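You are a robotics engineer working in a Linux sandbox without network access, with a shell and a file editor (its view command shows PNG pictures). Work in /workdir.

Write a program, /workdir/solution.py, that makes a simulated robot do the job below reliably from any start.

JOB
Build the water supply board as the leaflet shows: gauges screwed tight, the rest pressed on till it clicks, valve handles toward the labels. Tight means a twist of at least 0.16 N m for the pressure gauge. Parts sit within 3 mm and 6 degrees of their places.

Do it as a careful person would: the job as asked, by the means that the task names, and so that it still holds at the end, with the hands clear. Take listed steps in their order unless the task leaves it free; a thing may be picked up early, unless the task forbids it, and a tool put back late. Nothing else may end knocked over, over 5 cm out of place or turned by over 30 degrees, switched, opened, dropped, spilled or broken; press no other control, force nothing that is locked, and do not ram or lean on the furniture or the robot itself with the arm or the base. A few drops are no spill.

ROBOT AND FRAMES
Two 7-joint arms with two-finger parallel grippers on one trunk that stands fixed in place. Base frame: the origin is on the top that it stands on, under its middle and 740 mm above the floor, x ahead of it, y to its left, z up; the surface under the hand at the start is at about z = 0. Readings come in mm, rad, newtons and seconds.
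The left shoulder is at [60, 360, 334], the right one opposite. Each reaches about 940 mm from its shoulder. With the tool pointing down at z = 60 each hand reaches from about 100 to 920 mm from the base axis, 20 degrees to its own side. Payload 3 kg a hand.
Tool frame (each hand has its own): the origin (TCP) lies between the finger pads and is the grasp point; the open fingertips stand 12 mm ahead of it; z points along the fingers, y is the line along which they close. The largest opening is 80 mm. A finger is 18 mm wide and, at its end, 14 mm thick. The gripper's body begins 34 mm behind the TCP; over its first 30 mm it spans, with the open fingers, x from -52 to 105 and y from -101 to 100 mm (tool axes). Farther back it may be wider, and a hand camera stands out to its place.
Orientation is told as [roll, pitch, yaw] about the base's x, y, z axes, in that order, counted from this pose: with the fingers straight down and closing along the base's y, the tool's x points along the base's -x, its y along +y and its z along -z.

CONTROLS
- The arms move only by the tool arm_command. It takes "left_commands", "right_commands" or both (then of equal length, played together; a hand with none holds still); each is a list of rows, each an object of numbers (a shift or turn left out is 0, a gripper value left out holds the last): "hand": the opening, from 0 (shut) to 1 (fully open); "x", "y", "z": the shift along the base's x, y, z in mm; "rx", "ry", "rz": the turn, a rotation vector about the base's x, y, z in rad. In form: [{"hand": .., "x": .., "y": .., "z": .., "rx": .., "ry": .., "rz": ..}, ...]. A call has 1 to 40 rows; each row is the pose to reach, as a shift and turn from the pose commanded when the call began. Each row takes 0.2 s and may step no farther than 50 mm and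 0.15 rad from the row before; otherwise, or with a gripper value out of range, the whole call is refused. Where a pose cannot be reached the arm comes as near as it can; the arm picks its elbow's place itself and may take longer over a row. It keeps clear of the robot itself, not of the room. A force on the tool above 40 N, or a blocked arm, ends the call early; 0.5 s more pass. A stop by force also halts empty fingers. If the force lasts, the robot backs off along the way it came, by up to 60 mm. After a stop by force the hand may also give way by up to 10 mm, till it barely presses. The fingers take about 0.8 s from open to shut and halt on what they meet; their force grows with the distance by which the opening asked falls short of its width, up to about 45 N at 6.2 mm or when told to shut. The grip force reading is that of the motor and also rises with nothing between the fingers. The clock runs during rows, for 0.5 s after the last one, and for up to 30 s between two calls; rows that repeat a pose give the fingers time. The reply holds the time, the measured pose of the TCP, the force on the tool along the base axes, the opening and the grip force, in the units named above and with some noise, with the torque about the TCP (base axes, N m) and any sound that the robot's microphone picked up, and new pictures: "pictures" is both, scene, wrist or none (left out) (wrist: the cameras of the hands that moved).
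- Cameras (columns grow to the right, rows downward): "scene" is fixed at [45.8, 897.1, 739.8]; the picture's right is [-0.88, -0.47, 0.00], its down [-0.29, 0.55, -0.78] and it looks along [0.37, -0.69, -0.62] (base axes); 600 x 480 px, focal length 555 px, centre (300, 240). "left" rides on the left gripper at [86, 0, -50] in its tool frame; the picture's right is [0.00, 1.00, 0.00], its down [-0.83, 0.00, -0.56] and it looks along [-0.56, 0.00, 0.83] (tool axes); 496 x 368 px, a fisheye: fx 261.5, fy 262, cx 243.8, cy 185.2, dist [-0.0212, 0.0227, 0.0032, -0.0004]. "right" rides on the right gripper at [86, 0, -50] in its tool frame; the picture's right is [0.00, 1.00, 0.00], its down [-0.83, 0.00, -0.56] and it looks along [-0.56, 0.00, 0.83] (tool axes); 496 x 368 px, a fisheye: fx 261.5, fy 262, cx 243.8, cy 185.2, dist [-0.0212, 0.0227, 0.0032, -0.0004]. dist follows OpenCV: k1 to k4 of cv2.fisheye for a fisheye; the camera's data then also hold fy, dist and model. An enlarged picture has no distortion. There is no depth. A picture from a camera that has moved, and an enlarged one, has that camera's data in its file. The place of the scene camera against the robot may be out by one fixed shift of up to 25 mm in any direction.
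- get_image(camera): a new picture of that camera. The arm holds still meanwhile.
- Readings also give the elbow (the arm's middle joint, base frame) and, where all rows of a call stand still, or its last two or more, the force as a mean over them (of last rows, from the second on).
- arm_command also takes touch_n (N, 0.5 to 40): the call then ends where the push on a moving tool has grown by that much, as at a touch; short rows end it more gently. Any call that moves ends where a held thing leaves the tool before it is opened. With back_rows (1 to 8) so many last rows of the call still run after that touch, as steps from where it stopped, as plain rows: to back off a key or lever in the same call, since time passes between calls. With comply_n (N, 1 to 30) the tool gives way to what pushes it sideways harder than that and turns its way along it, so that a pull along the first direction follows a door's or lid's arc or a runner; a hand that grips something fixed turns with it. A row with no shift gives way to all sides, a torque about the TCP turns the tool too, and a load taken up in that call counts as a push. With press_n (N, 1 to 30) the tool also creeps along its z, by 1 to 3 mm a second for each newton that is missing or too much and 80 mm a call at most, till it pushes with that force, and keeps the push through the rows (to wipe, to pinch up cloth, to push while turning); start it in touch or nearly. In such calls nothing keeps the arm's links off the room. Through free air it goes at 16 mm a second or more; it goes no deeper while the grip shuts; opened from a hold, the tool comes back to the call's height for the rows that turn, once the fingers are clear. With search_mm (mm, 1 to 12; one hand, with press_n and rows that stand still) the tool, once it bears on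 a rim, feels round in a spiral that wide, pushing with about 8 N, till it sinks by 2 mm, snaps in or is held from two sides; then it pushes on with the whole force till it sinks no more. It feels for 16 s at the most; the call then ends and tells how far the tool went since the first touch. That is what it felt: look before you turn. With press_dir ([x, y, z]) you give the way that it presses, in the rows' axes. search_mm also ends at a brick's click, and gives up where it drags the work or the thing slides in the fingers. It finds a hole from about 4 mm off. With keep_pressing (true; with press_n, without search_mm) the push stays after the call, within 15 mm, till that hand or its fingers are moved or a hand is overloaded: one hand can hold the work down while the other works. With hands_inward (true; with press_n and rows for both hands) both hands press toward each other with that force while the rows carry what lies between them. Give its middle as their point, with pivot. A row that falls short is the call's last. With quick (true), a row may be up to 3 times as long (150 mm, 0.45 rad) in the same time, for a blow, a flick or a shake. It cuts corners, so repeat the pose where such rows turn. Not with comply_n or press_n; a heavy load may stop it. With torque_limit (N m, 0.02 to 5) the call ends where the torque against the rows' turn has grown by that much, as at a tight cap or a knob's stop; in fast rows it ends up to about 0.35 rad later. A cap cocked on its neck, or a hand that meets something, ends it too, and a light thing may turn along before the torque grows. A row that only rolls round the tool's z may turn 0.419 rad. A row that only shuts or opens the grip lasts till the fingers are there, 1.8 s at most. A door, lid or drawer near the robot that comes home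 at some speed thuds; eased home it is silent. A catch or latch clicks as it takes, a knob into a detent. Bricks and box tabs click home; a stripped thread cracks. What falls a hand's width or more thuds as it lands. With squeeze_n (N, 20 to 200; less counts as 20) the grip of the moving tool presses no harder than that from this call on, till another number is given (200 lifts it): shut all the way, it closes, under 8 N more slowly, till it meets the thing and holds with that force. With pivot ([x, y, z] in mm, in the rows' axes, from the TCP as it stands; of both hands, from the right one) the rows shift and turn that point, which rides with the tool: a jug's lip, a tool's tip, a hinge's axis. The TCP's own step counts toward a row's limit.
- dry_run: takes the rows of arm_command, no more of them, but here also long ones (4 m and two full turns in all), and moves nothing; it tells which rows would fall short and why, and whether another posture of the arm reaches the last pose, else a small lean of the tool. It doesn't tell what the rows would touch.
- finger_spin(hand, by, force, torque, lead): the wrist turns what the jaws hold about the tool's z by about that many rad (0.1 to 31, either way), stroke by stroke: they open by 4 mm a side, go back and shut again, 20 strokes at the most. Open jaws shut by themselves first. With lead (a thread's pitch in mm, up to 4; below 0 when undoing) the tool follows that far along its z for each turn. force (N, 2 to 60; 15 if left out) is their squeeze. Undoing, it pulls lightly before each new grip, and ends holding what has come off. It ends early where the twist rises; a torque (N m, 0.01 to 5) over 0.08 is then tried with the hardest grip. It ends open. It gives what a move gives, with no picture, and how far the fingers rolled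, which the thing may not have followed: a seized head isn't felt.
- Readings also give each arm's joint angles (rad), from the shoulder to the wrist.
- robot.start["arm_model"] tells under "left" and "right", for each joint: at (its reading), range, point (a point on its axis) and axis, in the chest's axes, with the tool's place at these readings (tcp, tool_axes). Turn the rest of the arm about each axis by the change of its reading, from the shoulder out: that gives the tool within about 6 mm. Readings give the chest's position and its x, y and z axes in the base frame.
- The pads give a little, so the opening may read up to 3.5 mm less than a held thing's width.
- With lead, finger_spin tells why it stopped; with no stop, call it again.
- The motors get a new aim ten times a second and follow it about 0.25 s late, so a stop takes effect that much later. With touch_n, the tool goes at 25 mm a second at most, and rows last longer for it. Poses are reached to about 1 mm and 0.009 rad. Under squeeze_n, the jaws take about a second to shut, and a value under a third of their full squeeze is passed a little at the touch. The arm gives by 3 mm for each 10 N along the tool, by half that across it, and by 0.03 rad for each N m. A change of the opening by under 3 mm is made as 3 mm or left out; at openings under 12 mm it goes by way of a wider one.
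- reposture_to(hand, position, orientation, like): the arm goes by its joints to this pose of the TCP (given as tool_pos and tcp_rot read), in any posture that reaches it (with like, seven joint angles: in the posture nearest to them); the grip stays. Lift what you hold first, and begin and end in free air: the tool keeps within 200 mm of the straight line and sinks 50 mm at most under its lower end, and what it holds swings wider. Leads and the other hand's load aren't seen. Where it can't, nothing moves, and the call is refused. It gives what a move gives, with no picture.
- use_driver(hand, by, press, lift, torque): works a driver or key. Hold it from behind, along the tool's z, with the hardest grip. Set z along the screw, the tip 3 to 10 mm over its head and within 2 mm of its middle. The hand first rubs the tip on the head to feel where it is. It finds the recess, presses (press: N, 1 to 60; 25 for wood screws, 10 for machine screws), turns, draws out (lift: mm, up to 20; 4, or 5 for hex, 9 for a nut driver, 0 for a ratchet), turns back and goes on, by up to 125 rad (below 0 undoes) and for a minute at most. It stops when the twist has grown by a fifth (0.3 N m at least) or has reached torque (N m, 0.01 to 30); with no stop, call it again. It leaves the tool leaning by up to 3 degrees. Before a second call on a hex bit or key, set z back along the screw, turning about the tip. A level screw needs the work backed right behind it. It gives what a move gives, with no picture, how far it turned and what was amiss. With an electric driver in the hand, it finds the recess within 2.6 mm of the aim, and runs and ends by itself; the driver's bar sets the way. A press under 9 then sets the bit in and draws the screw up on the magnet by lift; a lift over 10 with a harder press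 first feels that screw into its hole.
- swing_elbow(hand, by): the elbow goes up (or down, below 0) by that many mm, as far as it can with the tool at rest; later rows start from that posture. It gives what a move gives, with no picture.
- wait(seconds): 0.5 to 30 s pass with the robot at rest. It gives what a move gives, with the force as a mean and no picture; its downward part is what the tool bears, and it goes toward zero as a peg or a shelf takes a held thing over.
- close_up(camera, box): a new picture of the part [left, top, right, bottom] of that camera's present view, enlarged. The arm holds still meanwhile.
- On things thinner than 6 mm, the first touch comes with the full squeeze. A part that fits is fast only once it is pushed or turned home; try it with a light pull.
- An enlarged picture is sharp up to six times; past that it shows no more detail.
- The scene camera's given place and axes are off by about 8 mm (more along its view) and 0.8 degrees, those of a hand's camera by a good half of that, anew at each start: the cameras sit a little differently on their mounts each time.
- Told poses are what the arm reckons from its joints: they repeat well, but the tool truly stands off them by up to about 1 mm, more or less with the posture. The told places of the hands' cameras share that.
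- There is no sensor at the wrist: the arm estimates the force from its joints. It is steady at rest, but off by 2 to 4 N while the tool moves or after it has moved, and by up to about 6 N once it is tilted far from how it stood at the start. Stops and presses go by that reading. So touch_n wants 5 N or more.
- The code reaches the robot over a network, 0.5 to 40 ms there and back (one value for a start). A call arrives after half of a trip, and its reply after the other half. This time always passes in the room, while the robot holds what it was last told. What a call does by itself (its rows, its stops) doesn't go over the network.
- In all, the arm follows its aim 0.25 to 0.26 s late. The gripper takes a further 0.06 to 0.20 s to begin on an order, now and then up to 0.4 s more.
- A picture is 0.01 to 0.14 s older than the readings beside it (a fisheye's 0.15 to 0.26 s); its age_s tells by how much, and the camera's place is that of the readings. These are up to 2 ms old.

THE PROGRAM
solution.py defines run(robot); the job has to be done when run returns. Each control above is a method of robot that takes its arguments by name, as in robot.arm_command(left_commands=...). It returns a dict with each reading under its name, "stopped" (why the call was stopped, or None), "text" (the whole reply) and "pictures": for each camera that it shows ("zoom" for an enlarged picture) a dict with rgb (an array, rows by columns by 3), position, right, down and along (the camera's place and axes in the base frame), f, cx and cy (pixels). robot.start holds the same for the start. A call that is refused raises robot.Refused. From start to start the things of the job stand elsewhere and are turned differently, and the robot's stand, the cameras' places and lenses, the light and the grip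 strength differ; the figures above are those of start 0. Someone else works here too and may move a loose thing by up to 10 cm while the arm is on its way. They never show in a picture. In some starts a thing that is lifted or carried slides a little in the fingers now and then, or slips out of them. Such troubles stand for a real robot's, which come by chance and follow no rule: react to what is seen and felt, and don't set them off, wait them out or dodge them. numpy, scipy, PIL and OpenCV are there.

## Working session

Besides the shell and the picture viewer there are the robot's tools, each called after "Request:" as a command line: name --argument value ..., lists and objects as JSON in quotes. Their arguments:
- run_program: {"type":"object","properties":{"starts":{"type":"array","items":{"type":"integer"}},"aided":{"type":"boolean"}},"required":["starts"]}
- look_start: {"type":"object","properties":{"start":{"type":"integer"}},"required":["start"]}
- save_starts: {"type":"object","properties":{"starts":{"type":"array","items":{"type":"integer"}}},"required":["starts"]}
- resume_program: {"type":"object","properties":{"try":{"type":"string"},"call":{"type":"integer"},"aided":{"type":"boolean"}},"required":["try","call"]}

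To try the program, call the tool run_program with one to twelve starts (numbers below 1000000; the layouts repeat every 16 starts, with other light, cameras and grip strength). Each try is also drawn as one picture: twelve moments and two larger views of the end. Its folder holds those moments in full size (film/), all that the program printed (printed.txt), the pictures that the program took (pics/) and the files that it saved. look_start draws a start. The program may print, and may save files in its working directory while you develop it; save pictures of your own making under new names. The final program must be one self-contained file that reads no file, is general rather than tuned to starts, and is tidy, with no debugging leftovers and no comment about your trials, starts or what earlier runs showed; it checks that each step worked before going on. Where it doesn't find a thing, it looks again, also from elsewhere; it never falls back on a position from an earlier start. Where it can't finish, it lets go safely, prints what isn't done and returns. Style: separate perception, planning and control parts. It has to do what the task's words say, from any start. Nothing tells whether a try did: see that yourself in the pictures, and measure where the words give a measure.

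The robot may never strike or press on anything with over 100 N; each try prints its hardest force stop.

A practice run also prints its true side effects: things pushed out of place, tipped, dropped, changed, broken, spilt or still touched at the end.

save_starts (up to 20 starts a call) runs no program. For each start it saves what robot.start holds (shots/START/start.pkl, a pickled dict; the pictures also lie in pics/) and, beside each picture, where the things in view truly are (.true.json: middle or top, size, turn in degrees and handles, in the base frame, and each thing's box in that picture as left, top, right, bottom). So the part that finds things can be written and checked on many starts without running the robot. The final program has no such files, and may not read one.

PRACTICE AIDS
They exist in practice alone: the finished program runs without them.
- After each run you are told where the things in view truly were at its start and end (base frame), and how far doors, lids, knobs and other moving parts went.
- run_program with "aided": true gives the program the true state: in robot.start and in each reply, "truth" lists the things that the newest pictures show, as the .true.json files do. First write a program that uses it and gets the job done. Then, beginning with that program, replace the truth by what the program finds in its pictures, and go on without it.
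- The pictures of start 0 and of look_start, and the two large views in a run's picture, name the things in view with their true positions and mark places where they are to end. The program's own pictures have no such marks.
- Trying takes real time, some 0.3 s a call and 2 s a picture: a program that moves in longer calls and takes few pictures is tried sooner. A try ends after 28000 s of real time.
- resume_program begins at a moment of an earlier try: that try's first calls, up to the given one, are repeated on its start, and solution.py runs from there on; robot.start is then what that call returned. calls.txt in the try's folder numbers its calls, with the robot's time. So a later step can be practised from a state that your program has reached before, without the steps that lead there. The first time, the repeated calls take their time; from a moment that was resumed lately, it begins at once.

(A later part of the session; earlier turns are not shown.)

View /workdir/my/s0.png

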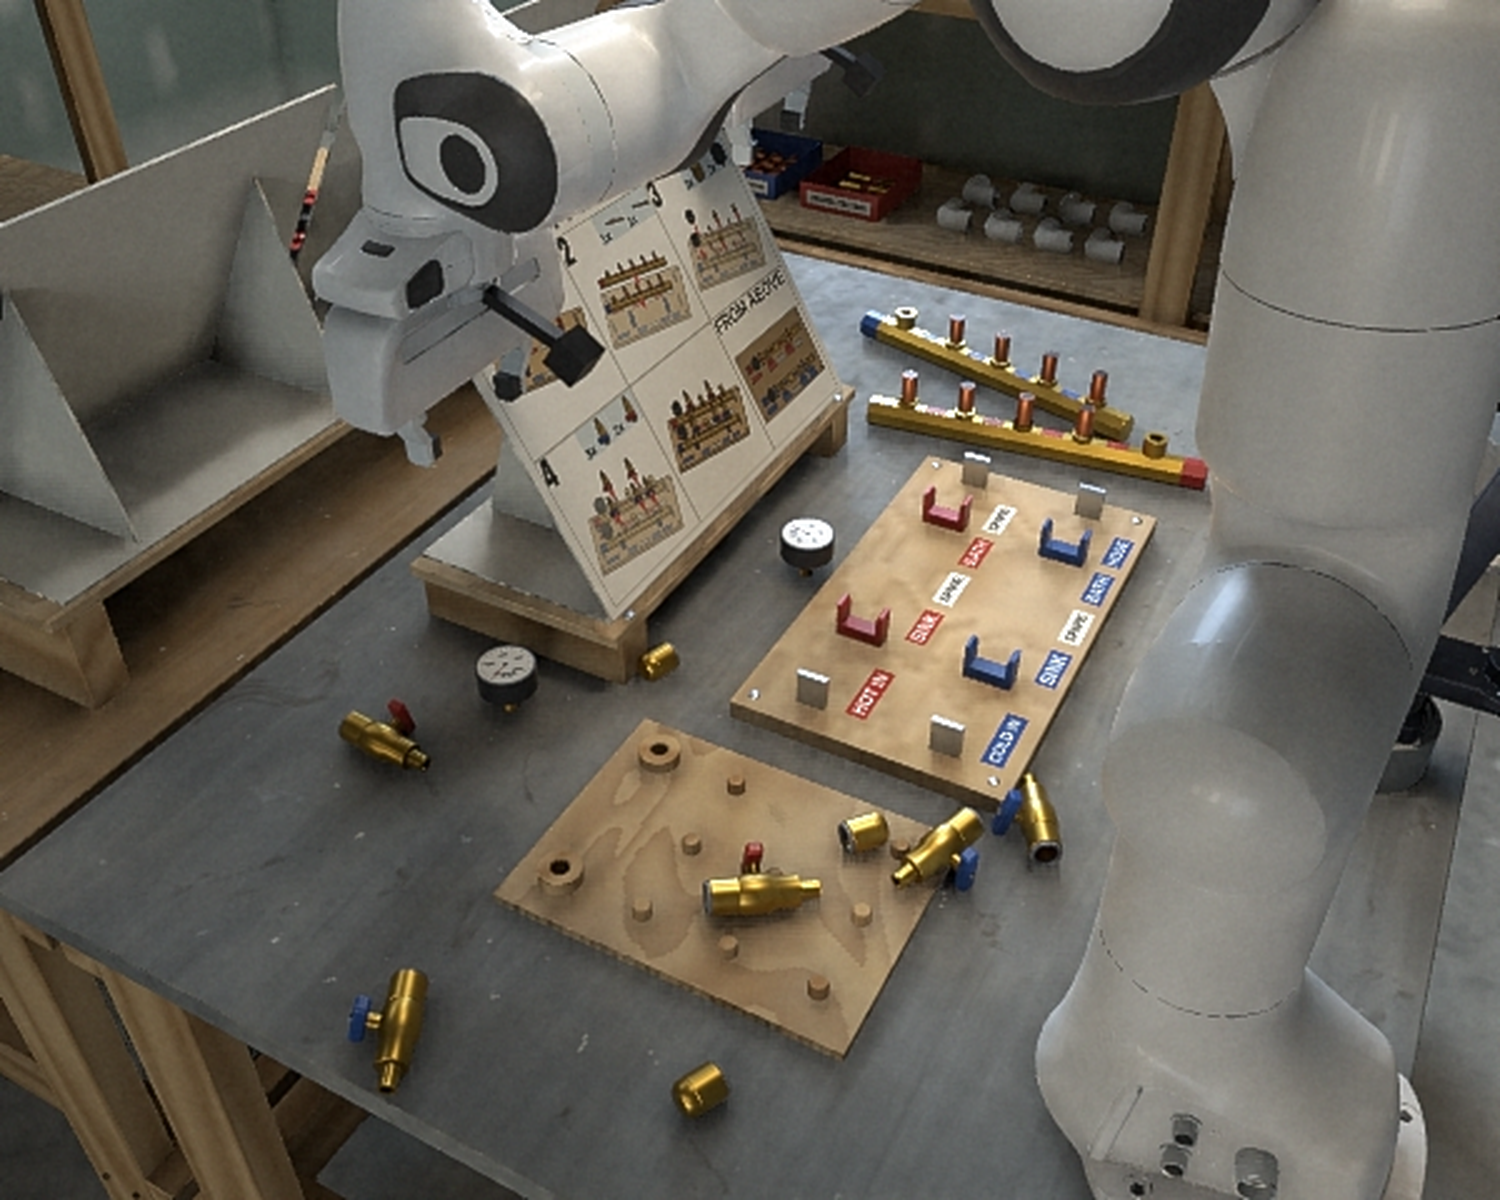

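View /workdir/my/m0.png

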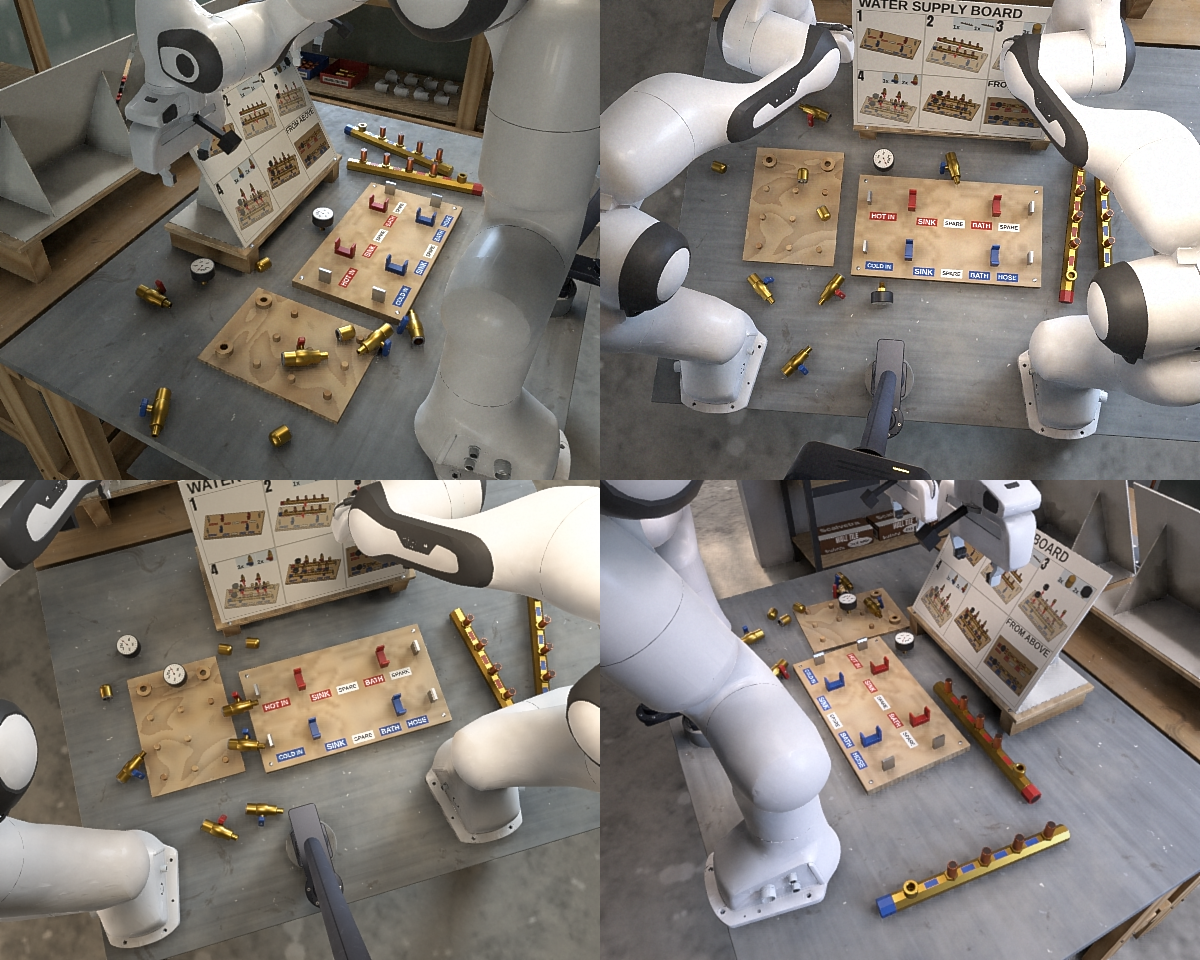

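View /workdir/my/m1.png

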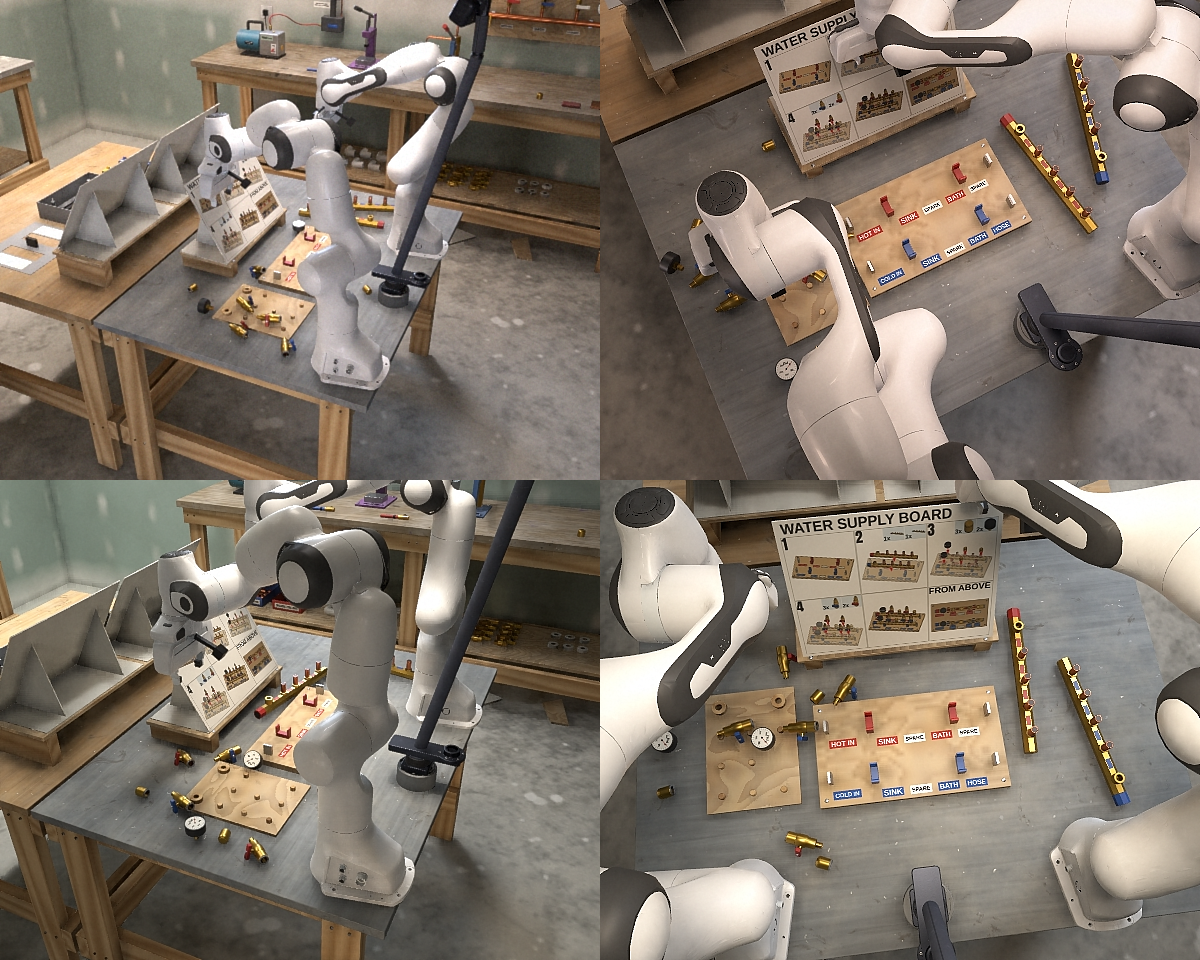

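View /workdir/my/m2.png

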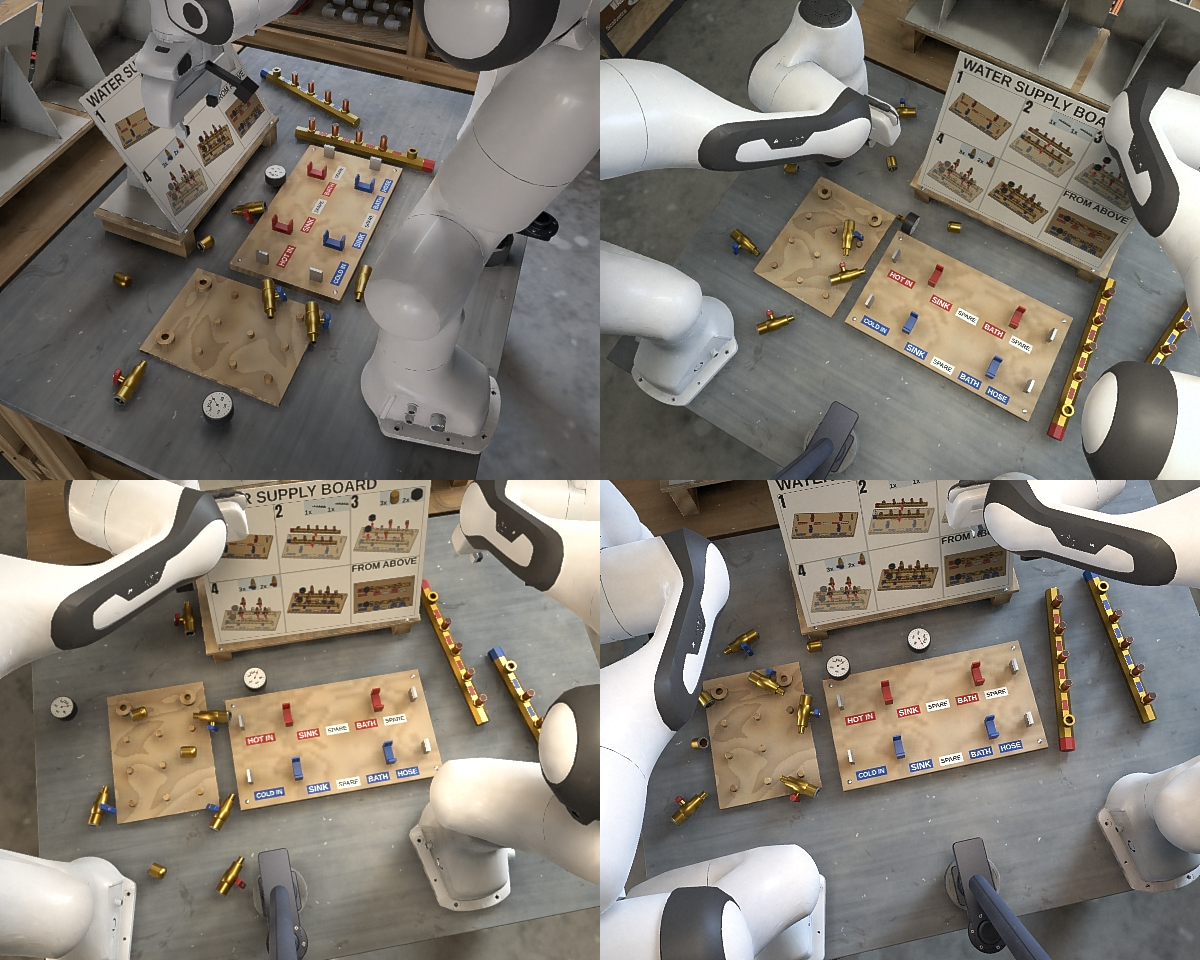

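View /workdir/my/m3.png

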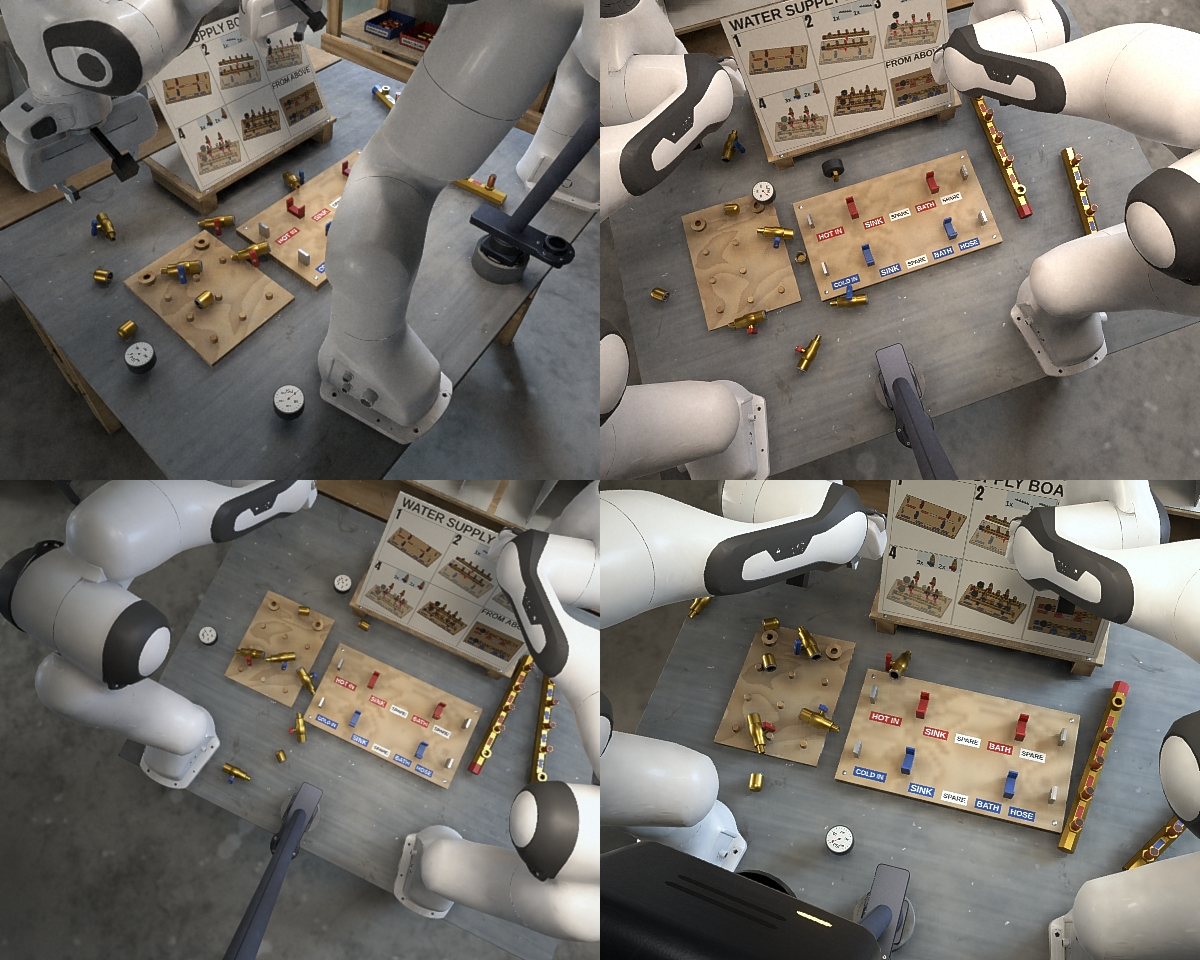

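```bash
cd /workdir; cat > my/truths.py <<'E'
import json,glob,pickle,numpy as np
for i in range(16):
    th={}
    for c in ['scene','left','right']:
        try: d=json.load(open(f'shots/{i}/pics/000_{c}.true.json'))
        except: continue
        for t in d['things']: th[(t['name'],tuple(t['centre']))]=t
    s=pickle.load(open(f'shots/{i}/start.pkl','rb'))
    print('---',i,s['left_tool_pos'],s['right_tool_pos'],s['chest position'],s['pictures']['scene']['position'], s['arm_model']['left']['point'][0], round(s['pictures']['left']['f']))
    for k in sorted(th):
        t=th[k]
        if t['centre'][0]>900: continue
        ex={kk:v for kk,v in t.items() if kk not in('name','centre','size','yaw','tilt','foot_top_z','box')}
        print('  ',t['name'][:14],[int(x) for x in t['centre']],int(t['yaw']),t['tilt'],[int(x) for x in t['foot_top_z']],ex or '',end=';')
    print()
E
python3 my/truths.py
```

```text
--- 0 [603.2, 275.0, 274.0] [634.5, -224.5, 303.1] [0.2, 0.0, 334.0] [ 45.8 897.1 739.8] [60.0, 360.0, 0.0] 262
   brass end stop [293, 279, 21] 141 90 [6, 37] ;   brass end stop [296, 504, 12] -116 90 [0, 24] ;   brass end stop [522, 182, 12] -107 90 [0, 24] ;   cold ball valv [198, 202, 15] -139 94 [-12, 42] ;   cold ball valv [234, 273, 21] 121 94 [-3, 44] ;   cold ball valv [488, 562, 15] 15 94 [-12, 42] ;   cold water hea [452, -402, 32] 165 0 [0, 64] ;   fitting pegboa [365, 340, 10] -90 0 [0, 21] ;   hot ball valve [335, 355, 24] 141 94 [-3, 51] ;   hot ball valve [654, 354, 15] 101 94 [-12, 42] ;   hot water head [364, -288, 32] 7 0 [0, 64] ;   leaflet [639, -4, 193] -91 0 [60, 325] ;   pressure gauge [475, 1, 22] 123 0 [0, 44] ;   pressure gauge [605, 272, 22] -132 0 [0, 44] ;
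--- 1 [544.9, 196.1, 324.1] [540.0, -260.5, 330.2] [0.1, -0.2, 334.3] [ -58.   -46.1 1416.4] [60.0, 360.0, 0.0] 262
   brass end stop [347, 171, 21] 39 90 [9, 33] ;   brass end stop [432, 226, 21] 178 90 [9, 33] ;   brass end stop [442, 420, 12] 74 90 [0, 24] ;   cold ball valv [20, 190, 15] -143 94 [-12, 42] ;   cold ball valv [177, 283, 15] 149 94 [-12, 42] ;   cold ball valv [471, -101, 20] 172 80 [-8, 47] ;   cold water hea [306, -447, 32] 2 0 [0, 64] ;   fitting pegboa [365, 240, 10] -90 0 [0, 21] ;   hot ball valve [176, 134, 15] 70 94 [-12, 42] ;   hot ball valve [584, 221, 15] -8 94 [-12, 42] ;   hot water head [359, -379, 32] -5 0 [0, 64] ;   leaflet [635, -93, 193] -91 0 [60, 325] ;   pressure gauge [179, 29, 24] 95 91 [-4, 52] ;   pressure gauge [476, 48, 22] -18 0 [0, 44] ;
--- 2 [634.2, 221.5, 357.6] [474.5, -273.0, 278.1] [-0.1, 0.1, 334.0] [  13.3   23.8 1098.7] [60.0, 360.0, 0.0] 262
   brass end stop [431, 337, 12] 180 90 [0, 24] ;   brass end stop [453, 4, 12] 70 90 [0, 24] ;   brass end stop [455, 66, 12] 66 90 [0, 24] ;   cold ball valv [86, 75, 15] 147 94 [-12, 42] ;   cold ball valv [239, 70, 24] 10 83 [-4, 52] ;   cold ball valv [250, 311, 16] -136 88 [-9, 41] ;   cold water hea [264, -597, 32] 163 0 [0, 64] ;   hot ball valve [83, 166, 15] 156 94 [-12, 42] ;   hot ball valve [322, 64, 25] 31 80 [-5, 55] ;   hot water head [229, -475, 32] 8 0 [0, 64] ;   leaflet [589, -155, 193] -90 0 [60, 325] ;   pressure gauge [415, 180, 31] 151 0 [9, 53] ;   pressure gauge [511, 264, 22] 170 0 [0, 44] ;
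--- 3 [544.5, 128.2, 278.1] [473.5, -223.2, 363.1] [-0.0, 0.1, 334.0] [  40.9 -794.1  770.3] [60.0, 360.0, 0.0] 262
   brass end stop [241, 331, 12] 58 90 [0, 24] ;   brass end stop [260, 287, 12] -68 90 [0, 25] ;   brass end stop [311, 309, 21] 24 90 [5, 37] ;   cold ball valv [154, 262, 15] 85 94 [-12, 42] ;   cold ball valv [468, 382, 15] 174 94 [-12, 42] ;   cold ball valv [492, 209, 24] -165 94 [-3, 51] ;   cold water hea [308, -532, 32] -6 0 [0, 64] ;   fitting pegboa [421, 219, 10] -94 0 [0, 21] ;   hot ball valve [176, 92, 15] 139 94 [-12, 42] ;   hot ball valve [443, 338, 17] 50 104 [-13, 48] ;   hot water head [479, -299, 32] 90 0 [0, 64] ;   leaflet [639, -105, 193] -90 0 [60, 325] ;   pressure gauge [424, 240, 31] 176 0 [9, 53] ;   pressure gauge [480, 30, 22] -1 0 [0, 44] ;
--- 4 [595.5, 51.2, 276.6] [422.8, -447.9, 342.3] [-0.1, 0.1, 334.1] [-430.3 1712.8 1261.4] [60.0, 360.0, 0.0] 262
   brass end stop [89, 0, 12] -41 90 [0, 24] ;   brass end stop [621, 230, 12] 74 90 [0, 24] ;   cold ball valv [208, 370, 15] -165 94 [-12, 42] ;   cold ball valv [407, 246, 24] 76 94 [-3, 51] ;   cold ball valv [477, 57, 19] -17 111 [-13, 51] ;   cold water hea [259, -560, 32] 19 0 [0, 64] ;   fitting pegboa [352, 234, 10] -91 0 [0, 21] ;   hot ball valve [313, 288, 24] -69 94 [-3, 51] ;   hot ball valve [372, 358, 17] -120 94 [-13, 46] ;   hot water head [344, -418, 32] 6 0 [0, 64] ;   leaflet [637, -92, 193] -92 0 [60, 325] ;   pressure gauge [457, -265, 22] 36 0 [0, 44] ;   pressure gauge [516, 312, 24] -89 91 [-4, 52] ;
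--- 5 [314.5, 453.9, 342.3] [606.5, 82.7, 299.3] [0.0, -0.0, 334.0] [ -63.6  404.2 1464.1] [60.0, 360.0, 0.0] 262
   brass end stop [446, 409, 21] 134 90 [9, 33] ;   brass end stop [541, 585, 12] -39 90 [0, 24] ;   brass end stop [652, 360, 12] -91 90 [0, 24] ;   cold ball valv [132, 461, 15] -82 94 [-12, 42] ;   cold ball valv [350, 580, 15] -11 94 [-12, 42] ;   cold ball valv [433, 614, 15] 2 94 [-12, 42] ;   cold water hea [388, -358, 32] -18 0 [0, 64] ;   fitting pegboa [334, 411, 10] -89 0 [0, 21] ;   hot ball valve [328, 401, 25] -73 87 [-1, 51] ;   hot ball valve [376, 310, 29] -23 91 [9, 50] ;   hot water head [303, -201, 32] -172 0 [0, 64] ;   leaflet [644, 103, 193] -90 0 [60, 325] ;   pressure gauge [151, 528, 22] 74 0 [0, 44] ;   pressure gauge [473, 662, 24] 123 91 [-5, 53] ;
--- 6 [526.3, 195.2, 301.0] [601.4, -340.1, 362.1] [0.0, -0.0, 334.0] [-298.3 1336.4 1029.3] [60.0, 360.0, 0.0] 262
   brass end stop [335, 395, 12] -76 90 [0, 24] ;   brass end stop [602, 337, 12] 177 90 [0, 24] ;   cold ball valv [482, 115, 15] -17 94 [-12, 42] ;   cold ball valv [490, 342, 21] 27 94 [-3, 44] ;   cold water hea [223, -528, 32] -9 0 [0, 64] ;   fitting pegboa [365, 240, 10] -90 0 [0, 21] ;   hot ball valve [250, 410, 15] -117 94 [-12, 42] ;   hot ball valve [590, 176, 15] -109 94 [-12, 42] ;   hot water head [470, -267, 32] -103 0 [0, 64] ;   leaflet [639, -105, 193] -90 0 [60, 325] ;   pressure gauge [398, 413, 22] 81 0 [0, 44] ;   pressure gauge [403, 118, 20] 179 40 [-14, 54] ;
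--- 7 [521.6, 296.5, 313.7] [661.2, -213.6, 351.8] [-0.0, 0.2, 334.0] [  77.1   45.8 1109.4] [60.0, 360.0, 0.0] 262
   brass end stop [104, 202, 12] -112 90 [0, 24] ;   brass end stop [289, 525, 12] -78 90 [0, 24] ;   brass end stop [466, 188, 12] -46 90 [0, 24] ;   cold ball valv [387, 229, 23] 130 101 [-7, 53] ;   cold ball valv [402, 368, 25] 0 87 [-1, 51] ;   cold ball valv [467, 121, 19] -8 80 [-8, 47] ;   cold water hea [318, -410, 32] 10 0 [0, 64] ;   fitting pegboa [365, 340, 10] -90 0 [0, 21] ;   hot ball valve [146, 242, 15] 145 94 [-12, 42] ;   hot ball valve [558, 251, 15] 107 94 [-12, 42] ;   hot water head [454, -276, 32] 176 0 [0, 64] ;   leaflet [639, -5, 193] -90 0 [60, 325] ;   pressure gauge [374, 306, 31] -8 0 [9, 53] ;   pressure gauge [396, 520, 22] -10 0 [0, 44] ;
--- 8 [487.7, 213.2, 326.3] [546.6, -139.0, 320.0] [0.0, 0.1, 334.1] [ 52.8 837.6 840. ] [60.0, 360.0, 0.0] 262
   brass end stop [516, 216, 12] 69 90 [0, 24] ;   brass end stop [615, 363, 12] -7 90 [0, 24] ;   cold ball valv [183, 192, 15] 21 94 [-12, 42] ;   cold ball valv [234, 314, 21] 166 94 [-3, 44] ;   cold ball valv [327, 297, 24] 43 94 [-3, 51] ;   cold water hea [533, -352, 32] 159 0 [0, 64] ;   fitting pegboa [367, 378, 10] -90 0 [0, 21] ;   hot ball valve [476, 107, 19] 16 109 [-12, 50] ;   hot ball valve [480, 537, 15] -162 94 [-12, 42] ;   hot water head [325, -196, 32] 0 0 [0, 64] ;   leaflet [639, 45, 193] -90 0 [60, 325] ;   pressure gauge [312, 530, 22] 104 0 [0, 44] ;   pressure gauge [465, -6, 22] 169 0 [0, 44] ;
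--- 9 [483.0, 220.2, 277.5] [643.4, -274.1, 313.9] [0.0, -0.2, 334.0] [  83.7 -121.4 1086.1] [60.0, 360.0, 0.0] 262
   brass end stop [465, 389, 12] -71 90 [0, 24] ;   brass end stop [511, -6, 12] -71 90 [0, 24] ;   brass end stop [586, 192, 12] -140 90 [0, 24] ;   cold ball valv [254, 379, 15] 154 94 [-12, 42] ;   cold ball valv [379, 178, 24] 127 94 [-3, 51] ;   cold ball valv [722, 243, 15] 13 94 [-12, 42] ;   cold water hea [454, -488, 32] -11 0 [0, 64] ;   fitting pegboa [346, 225, 10] -92 0 [0, 21] ;   hot ball valve [150, 229, 15] -117 94 [-12, 42] ;   hot ball valve [307, 149, 24] -120 94 [-3, 51] ;   hot water head [385, -356, 32] 3 0 [0, 64] ;   leaflet [639, -105, 193] -90 0 [60, 325] ;   pressure gauge [469, 93, 24] 179 91 [-11, 58] ;   pressure gauge [530, 315, 22] 93 0 [0, 44] ;
--- 10 [520.3, 54.0, 354.8] [479.6, -470.3, 290.1] [-0.1, 0.1, 334.0] [ -24.3  -19.2 1106.3] [60.0, 360.0, 0.0] 262
   brass end stop [81, 222, 12] 57 90 [0, 24] ;   brass end stop [298, 136, 21] 173 90 [9, 34] ;   brass end stop [395, 225, 21] 10 90 [7, 35] ;   cold ball valv [173, 89, 18] -121 94 [-13, 48] ;   cold ball valv [220, 312, 17] -117 94 [-13, 47] ;   cold ball valv [355, 81, 23] 120 101 [-7, 53] ;   cold water hea [243, -567, 32] -169 0 [0, 64] ;   fitting pegboa [315, 190, 10] -90 0 [0, 21] ;   hot ball valve [43, 79, 15] -144 94 [-12, 42] ;   hot ball valve [597, 110, 15] -77 94 [-12, 42] ;   hot water head [426, -441, 32] -172 0 [0, 64] ;   leaflet [591, -166, 193] -91 0 [60, 325] ;   pressure gauge [423, -19, 22] 104 0 [0, 44] ;   pressure gauge [427, 370, 22] 44 0 [0, 44] ;
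--- 11 [483.7, 376.2, 349.5] [540.0, -156.2, 311.1] [0.0, -0.0, 334.0] [  61.8  115.7 1123.9] [60.0, 360.0, 0.0] 262
   brass end stop [367, 459, 17] 86 130 [-4, 37] ;   brass end stop [454, 435, 21] 117 90 [7, 35] ;   brass end stop [523, 202, 12] -92 90 [0, 24] ;   cold ball valv [379, 240, 21] -148 94 [-3, 44] ;   cold ball valv [465, 304, 24] 153 94 [-3, 51] ;   cold ball valv [555, 346, 15] 34 94 [-12, 42] ;   cold water hea [395, -411, 32] -177 0 [0, 64] ;   fitting pegboa [365, 340, 10] -90 0 [0, 21] ;   hot ball valve [236, 285, 21] 105 94 [-3, 44] ;   hot ball valve [254, 498, 15] -132 94 [-12, 42] ;   hot water head [370, -277, 32] -11 0 [0, 64] ;   leaflet [639, -5, 193] -90 0 [60, 325] ;   pressure gauge [458, 162, 22] 70 0 [0, 44] ;   pressure gauge [481, -8, 22] -28 0 [0, 44] ;
--- 12 [433.6, 538.3, 289.5] [541.6, 52.9, 310.7] [-0.0, -0.0, 334.1] [-169.1  762.8  749.1] [60.0, 360.0, 0.0] 262
   brass end stop [340, 466, 21] 9 90 [9, 33] ;   brass end stop [392, 598, 12] -85 90 [0, 24] ;   brass end stop [534, 560, 12] -150 90 [0, 24] ;   cold ball valv [426, 453, 24] -27 94 [-3, 51] ;   cold ball valv [464, 98, 22] -35 74 [-8, 52] ;   cold ball valv [651, 489, 15] 62 94 [-12, 42] ;   cold water hea [446, -316, 32] 155 0 [0, 64] ;   fitting pegboa [365, 440, 10] -90 0 [0, 21] ;   hot ball valve [359, 332, 26] 14 101 [-4, 55] ;   hot ball valve [488, 316, 15] -29 94 [-12, 42] ;   hot water head [254, -173, 32] -178 0 [0, 64] ;   leaflet [639, 95, 193] -90 0 [60, 325] ;   pressure gauge [83, 508, 22] 41 0 [0, 44] ;   pressure gauge [311, 618, 22] -178 0 [0, 44] ;
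--- 13 [540.8, 195.5, 300.6] [478.7, -323.0, 257.8] [0.2, 0.0, 333.9] [ -16.2   12.1 1131. ] [60.0, 360.0, 0.0] 262

--- 14 [584.5, 351.5, 298.2] [621.2, -203.2, 333.6] [0.1, 0.1, 334.1] [  65.3   26.4 1225.5] [60.0, 360.0, 0.0] 262
   brass end stop [106, 107, 12] -133 90 [0, 24] ;   brass end stop [481, 224, 21] 18 90 [4, 38] ;   brass end stop [517, 63, 12] -96 90 [0, 24] ;   cold ball valv [10, 191, 15] 167 94 [-12, 42] ;   cold ball valv [318, 130, 20] -112 112 [-14, 53] ;   cold ball valv [330, 216, 29] -31 80 [1, 56] ;   cold water hea [457, -471, 32] 14 0 [0, 64] ;   fitting pegboa [365, 240, 10] -90 0 [0, 21] ;   hot ball valve [189, 101, 22] -153 75 [-7, 50] ;   hot ball valve [306, 300, 24] 29 94 [-3, 51] ;   hot water head [455, -359, 32] -2 0 [0, 64] ;   leaflet [639, -105, 193] -90 0 [60, 325] ;   pressure gauge [305, 419, 22] -167 0 [0, 44] ;   pressure gauge [589, 162, 22] 174 0 [0, 44] ;
--- 15 [475.1, 213.8, 311.2] [544.1, -161.2, 273.2] [0.1, -0.0, 334.0] [-110.3  -73.4 1163.2] [60.0, 360.0, 0.0] 262
   brass end stop [176, 285, 12] 12 90 [0, 24] ;   brass end stop [410, 338, 21] 132 90 [9, 33] ;   brass end stop [493, 362, 21] -152 90 [9, 34] ;   cold ball valv [322, 205, 24] -177 94 [-3, 51] ;   cold ball valv [464, 283, 24] -36 94 [-3, 51] ;   cold ball valv [514, 527, 15] 60 94 [-12, 42] ;   cold water hea [317, -478, 32] 145 0 [0, 64] ;   fitting pegboa [365, 290, 10] -90 0 [0, 21] ;   hot ball valve [267, 304, 24] 134 94 [-3, 51] ;   hot ball valve [468, 97, 21] 9 114 [-15, 56] ;   hot water head [358, -299, 32] 171 0 [0, 64] ;   leaflet [639, -55, 193] -90 0 [60, 325] ;   pressure gauge [107, 106, 22] -99 0 [0, 44] ;   pressure gauge [645, 378, 22] -49 0 [0, 44] ;
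```

Request:
look_start --start 7

```text
time_s: 0.0
left_tool_pos: [521.6, 296.5, 313.7]
left_tcp_rot: [0.0, 0.0, 0.0]
left_force: [0.0, 0.0, 0.0]
left_moment: [0.0, 0.0, 0.0]
left_grip_width: 80.1
left_finger_force: 0.2
left_joint angles: [0.061, -0.223, 0.073, 2.368, 0.019, 0.995, 0.122]
left_elbow: [70.0, 352.9, 660.2]
right_tool_pos: [661.2, -213.6, 351.8]
right_tcp_rot: [-0.001, 0.0, 0.0]
right_force: [0.0, 0.0, 0.0]
right_moment: [0.0, 0.0, 0.0]
right_grip_width: 80.1
right_finger_force: 0.0
right_joint angles: [0.145, 0.202, 0.101, 1.756, -0.021, 1.183, 0.253]
right_elbow: [200.9, -331.0, 627.0]
chest position: [-0.0, 0.2, 334.0]
chest axes: [[1.0, 0.0, 0.0], [0.0, 1.0, 0.0], [0.0, 0.0, 1.0]]
pictures: runs/002_start7/pics/000_scene.png, runs/002_start7/pics/000_right.png, runs/002_start7/pics/000_left.png
```

View /workdir/runs/002_start7/pics/000_scene.png

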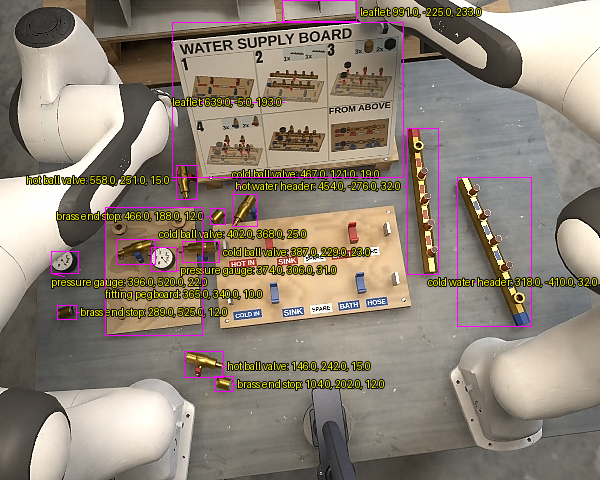

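```bash
cd /workdir; cat > solution.py <<'E'
import numpy as np, json
def run(robot):
    print(robot.start.get('truth'))
    print([m for m in dir(robot) if not m.startswith('_')])
    r=robot.close_up(camera='scene',box=[165,10,405,190])
    r=robot.close_up(camera='scene',box=[180,35,290,115])
    r=robot.close_up(camera='scene',box=[255,25,335,95])
    r=robot.close_up(camera='scene',box=[320,20,405,105])
    r=robot.close_up(camera='scene',box=[185,105,275,180])
    r=robot.close_up(camera='scene',box=[255,100,335,170])
    r=robot.close_up(camera='scene',box=[325,100,400,165])
    r=robot.close_up(camera='scene',box=[210,195,420,335])
    r=robot.close_up(camera='scene',box=[100,195,220,335])
    r=robot.close_up(camera='scene',box=[390,120,540,330])
    print({k:v for k,v in r['pictures']['zoom'].items() if k!='rgb'}, r['pictures']['zoom']['rgb'].shape)
    print(r['text'])
E
```

```text
(no output)
```

Request:
run_program --starts '[7]' --aided true

```text
start 7: the program ran to its end; ended at 0 s after 10 calls; force stops 0; side effects: none; picture: runs/003_start7/film.png
truly, at the start (base frame, mm): cold water header middle [318.0, -410.0, 32.0], turned 10.0 degrees; hot water header middle [454.0, -276.0, 32.0], turned 176.0 degrees; pressure gauge middle [396.0, 520.0, 22.0], turned -10.0 degrees; pressure gauge middle [374.0, 306.0, 31.0], turned -8.0 degrees; cold ball valve middle [402.0, 368.0, 25.0], turned 0.0 degrees; cold ball valve middle [467.0, 121.0, 19.0], turned -8.0 degrees; cold ball valve middle [387.0, 229.0, 23.0], turned 130.0 degrees; hot ball valve middle [146.0, 242.0, 15.0], turned 145.0 degrees; hot ball valve middle [558.0, 251.0, 15.0], turned 107.0 degrees; brass end stop middle [466.0, 188.0, 12.0], turned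 -46.0 degrees; brass end stop middle [289.0, 525.0, 12.0], turned -78.0 degrees; brass end stop middle [104.0, 202.0, 12.0], turned -112.0 degrees; leaflet middle [639.0, -5.0, 193.0], turned -90.0 degrees; fitting pegboard middle [365.0, 340.0, 10.0], turned -90.0 degrees; leaflet middle [991.0, -225.0, 233.0], turned 90.0 degrees
truly, at the end (base frame, mm): cold water header middle [318.0, -410.0, 32.0], turned 10.0 degrees; hot water header middle [454.0, -276.0, 32.0], turned 176.0 degrees; pressure gauge middle [396.0, 520.0, 22.0], turned -10.0 degrees; pressure gauge middle [374.0, 306.0, 31.0], turned -8.0 degrees; cold ball valve middle [402.0, 368.0, 25.0], turned 0.0 degrees; cold ball valve middle [467.0, 121.0, 19.0], turned -8.0 degrees; cold ball valve middle [387.0, 229.0, 23.0], turned 130.0 degrees; hot ball valve middle [146.0, 242.0, 15.0], turned 145.0 degrees; hot ball valve middle [558.0, 251.0, 15.0], turned 107.0 degrees; brass end stop middle [466.0, 188.0, 12.0], turned -46.0 degrees; brass end stop middle [289.0, 525.0, 12.0], turned -78.0 degrees; brass end stop middle [104.0, 202.0, 12.0], turned -112.0 degrees; leaflet middle [639.0, -5.0, 193.0], turned -90.0 degrees; fitting pegboard middle [365.0, 340.0, 10.0], turned -90.0 degrees; leaflet middle [991.0, -225.0, 233.0], turned 90.0 degrees
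[{'name': 'cold water header', 'centre': [318.0, -410.0, 32.0], 'size': [344.0, 28.0, 64.0], 'yaw': 10.0, 'tilt': 0, 'foot_top_z': [0.0, 64.0]}, {'name': 'hot water header', 'centre': [454.0, -276.0, 32.0], 'size': [344.0, 28.0, 64.0], 'yaw': 176.0, 'tilt': 0, 'foot_top_z': [0.0, 64.0]}, {'name': 'pressure gauge', 'centre': [396.0, 520.0, 22.0], 'size': [48.0, 48.0, 44.0], 'yaw': -10.0, 'tilt': 0, 'foot_top_z': [0.0, 44.0]}, {'name': 'pressure gauge', 'centre': [374.0, 306.0, 31.0], 'size': [48.0, 48.0, 44.0], 'yaw': -8.0, 'tilt': 0, 'foot_top_z': [9.0, 53.0]}, {'name': 'cold ball valve', 'centre': [402.0, 368.0, 25.0], 'size': [38.0, 44.0, 78.0], 'yaw': 0.0, 'tilt': 87, 'foot_top_z': [-1.0, 51.0]}, {'name': 'cold ball valve', 'centre': [467.0, 121.0, 19.0], 'size': [38.0, 44.0, 78.0], 'yaw': -8.0, 'tilt': 80, 'foot_top_z': [-8.0, 47.0]}, {'name': 'cold ball valve', 'centre': [387.0, 229.0, 23.0], 'size': [38.0, 44.0, 78.0], 'yaw': 130.0, 'tilt': 101, 'foot_top_z': [-7.0, 53.0]}, {'name': 'hot ball valve', 'centre': [146.0, 242.0, 15.0], 'size': [38.0, 44.0, 78.0], 'yaw': 145.0, 'tilt': 94, 'foot_top_z': [-12.0, 42.0]}, {'name': 'hot ball valve', 'centre': [558.0, 251.0, 15.0], 'size': [38.0, 44.0, 78.0], 'yaw': 107.0, 'tilt': 94, 'foot_top_z': [-12.0, 42.0]}, {'name': 'brass end stop', 'centre': [466.0, 188.0, 12.0], 'size': [24.0, 24.0, 31.0], 'yaw': -46.0, 'tilt': 90, 'foot_top_z': [0.0, 24.0]}, {'name': 'brass end stop', 'centre': [289.0, 525.0, 12.0], 'size': [24.0, 24.0, 31.0], 'yaw': -78.0, 'tilt': 90, 'foot_top_z': [0.0, 24.0]}, {'name': 'brass end stop', 'centre': [104.0, 202.0, 12.0], 'size': [24.0, 24.0, 31.0], 'yaw': -112.0, 'tilt': 90, 'foot_top_z': [0.0, 24.0]}, {'name': 'leaflet', 'centre': [639.0, -5.0, 193.0], 'size': [420.0, 193.0, 265.0], 'yaw': -90.0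, 'tilt': 0, 'foot_top_z': [60.0, 325.0]}, {'name': 'fitting pegboard', 'centre': [365.0, 340.0, 10.0], 'size': [200.0, 266.0, 20.0], 'yaw': -90.0, 'tilt': 0, 'foot_top_z': [0.0, 21.0]}, {'name': 'leaflet', 'centre': [991.0, -225.0, 233.0], 'size': [420.0, 193.0, 265.0], 'yaw': 90.0, 'tilt': 0, 'foot_top_z': [100.0, 365.0]}]
['Refused', 'start']
{'position': array([  77.1,   45.8, 1109.4]), 'right': array([-0.1213, -0.9926,  0.    ]), 'down': array([-0.9598,  0.1173, -0.2549]), 'along': array([ 0.2531, -0.0309, -0.967 ]), 'f': 1156.4, 'cx': -77.1, 'cy': 274.3, 'age_s': 0.028} (480, 600, 3)
2.29 times; it has an f, cx and cy of its own
```

```bash
cd /workdir; ls -R runs/003_start7 | head -60; cat runs/003_start7/calls.txt; python3 -c "
from PIL import Image
import glob
fs=sorted(glob.glob('runs/003_start7/pics/*zoom.png'))
print(fs)
ims=[Image.open(f) for f in fs]
print([i.size for i in ims])
M=Image.new('RGB',(1800,960))
for j in range(6): M.paste(ims[1+j],((j%3)*600,(j//3)*480))
M.save('my/leaf.png')
M=Image.new('RGB',(1800,480))
for j in range(3): M.paste(ims[7+j],((j%3)*600,(j//3)*480))
M.save('my/brd.png')
"
```

```text
runs/003_start7:
calls.txt
film
film.png
pics
printed.txt
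solution.py

runs/003_start7/film:
00_0s.png
01_0s.png
02_0s.png
03_0s.png
04_0s.png
05_0s.png
06_0s.png
07_0s.png
08_0s.png
09_0s.png
10_0s.png
11_0s.png

runs/003_start7/pics:
000_left.json
000_left.png
000_right.json
000_right.png
000_scene.json
000_scene.png
001_zoom.json
001_zoom.png
002_zoom.json
002_zoom.png
003_zoom.json
003_zoom.png
004_zoom.json
004_zoom.png
005_zoom.json
005_zoom.png
006_zoom.json
006_zoom.png
007_zoom.json
007_zoom.png
008_zoom.json
008_zoom.png
009_zoom.json
009_zoom.png
010_zoom.json
010_zoom.png
1 0.1 s close_up
2 0.1 s close_up
3 0.1 s close_up
4 0.1 s close_up
5 0.1 s close_up
6 0.1 s close_up
7 0.2 s close_up
8 0.2 s close_up
9 0.2 s close_up
10 0.2 s close_up
['runs/003_start7/pics/001_zoom.png', 'runs/003_start7/pics/002_zoom.png', 'runs/003_start7/pics/003_zoom.png', 'runs/003_start7/pics/004_zoom.png', 'runs/003_start7/pics/005_zoom.png', 'runs/003_start7/pics/006_zoom.png', 'runs/003_start7/pics/007_zoom.png', 'runs/003_start7/pics/008_zoom.png', 'runs/003_start7/pics/009_zoom.png', 'runs/003_start7/pics/010_zoom.png']
[(600, 480), (600, 480), (600, 480), (600, 480), (600, 480), (600, 480), (600, 480), (600, 480), (600, 480), (600, 480)]
```

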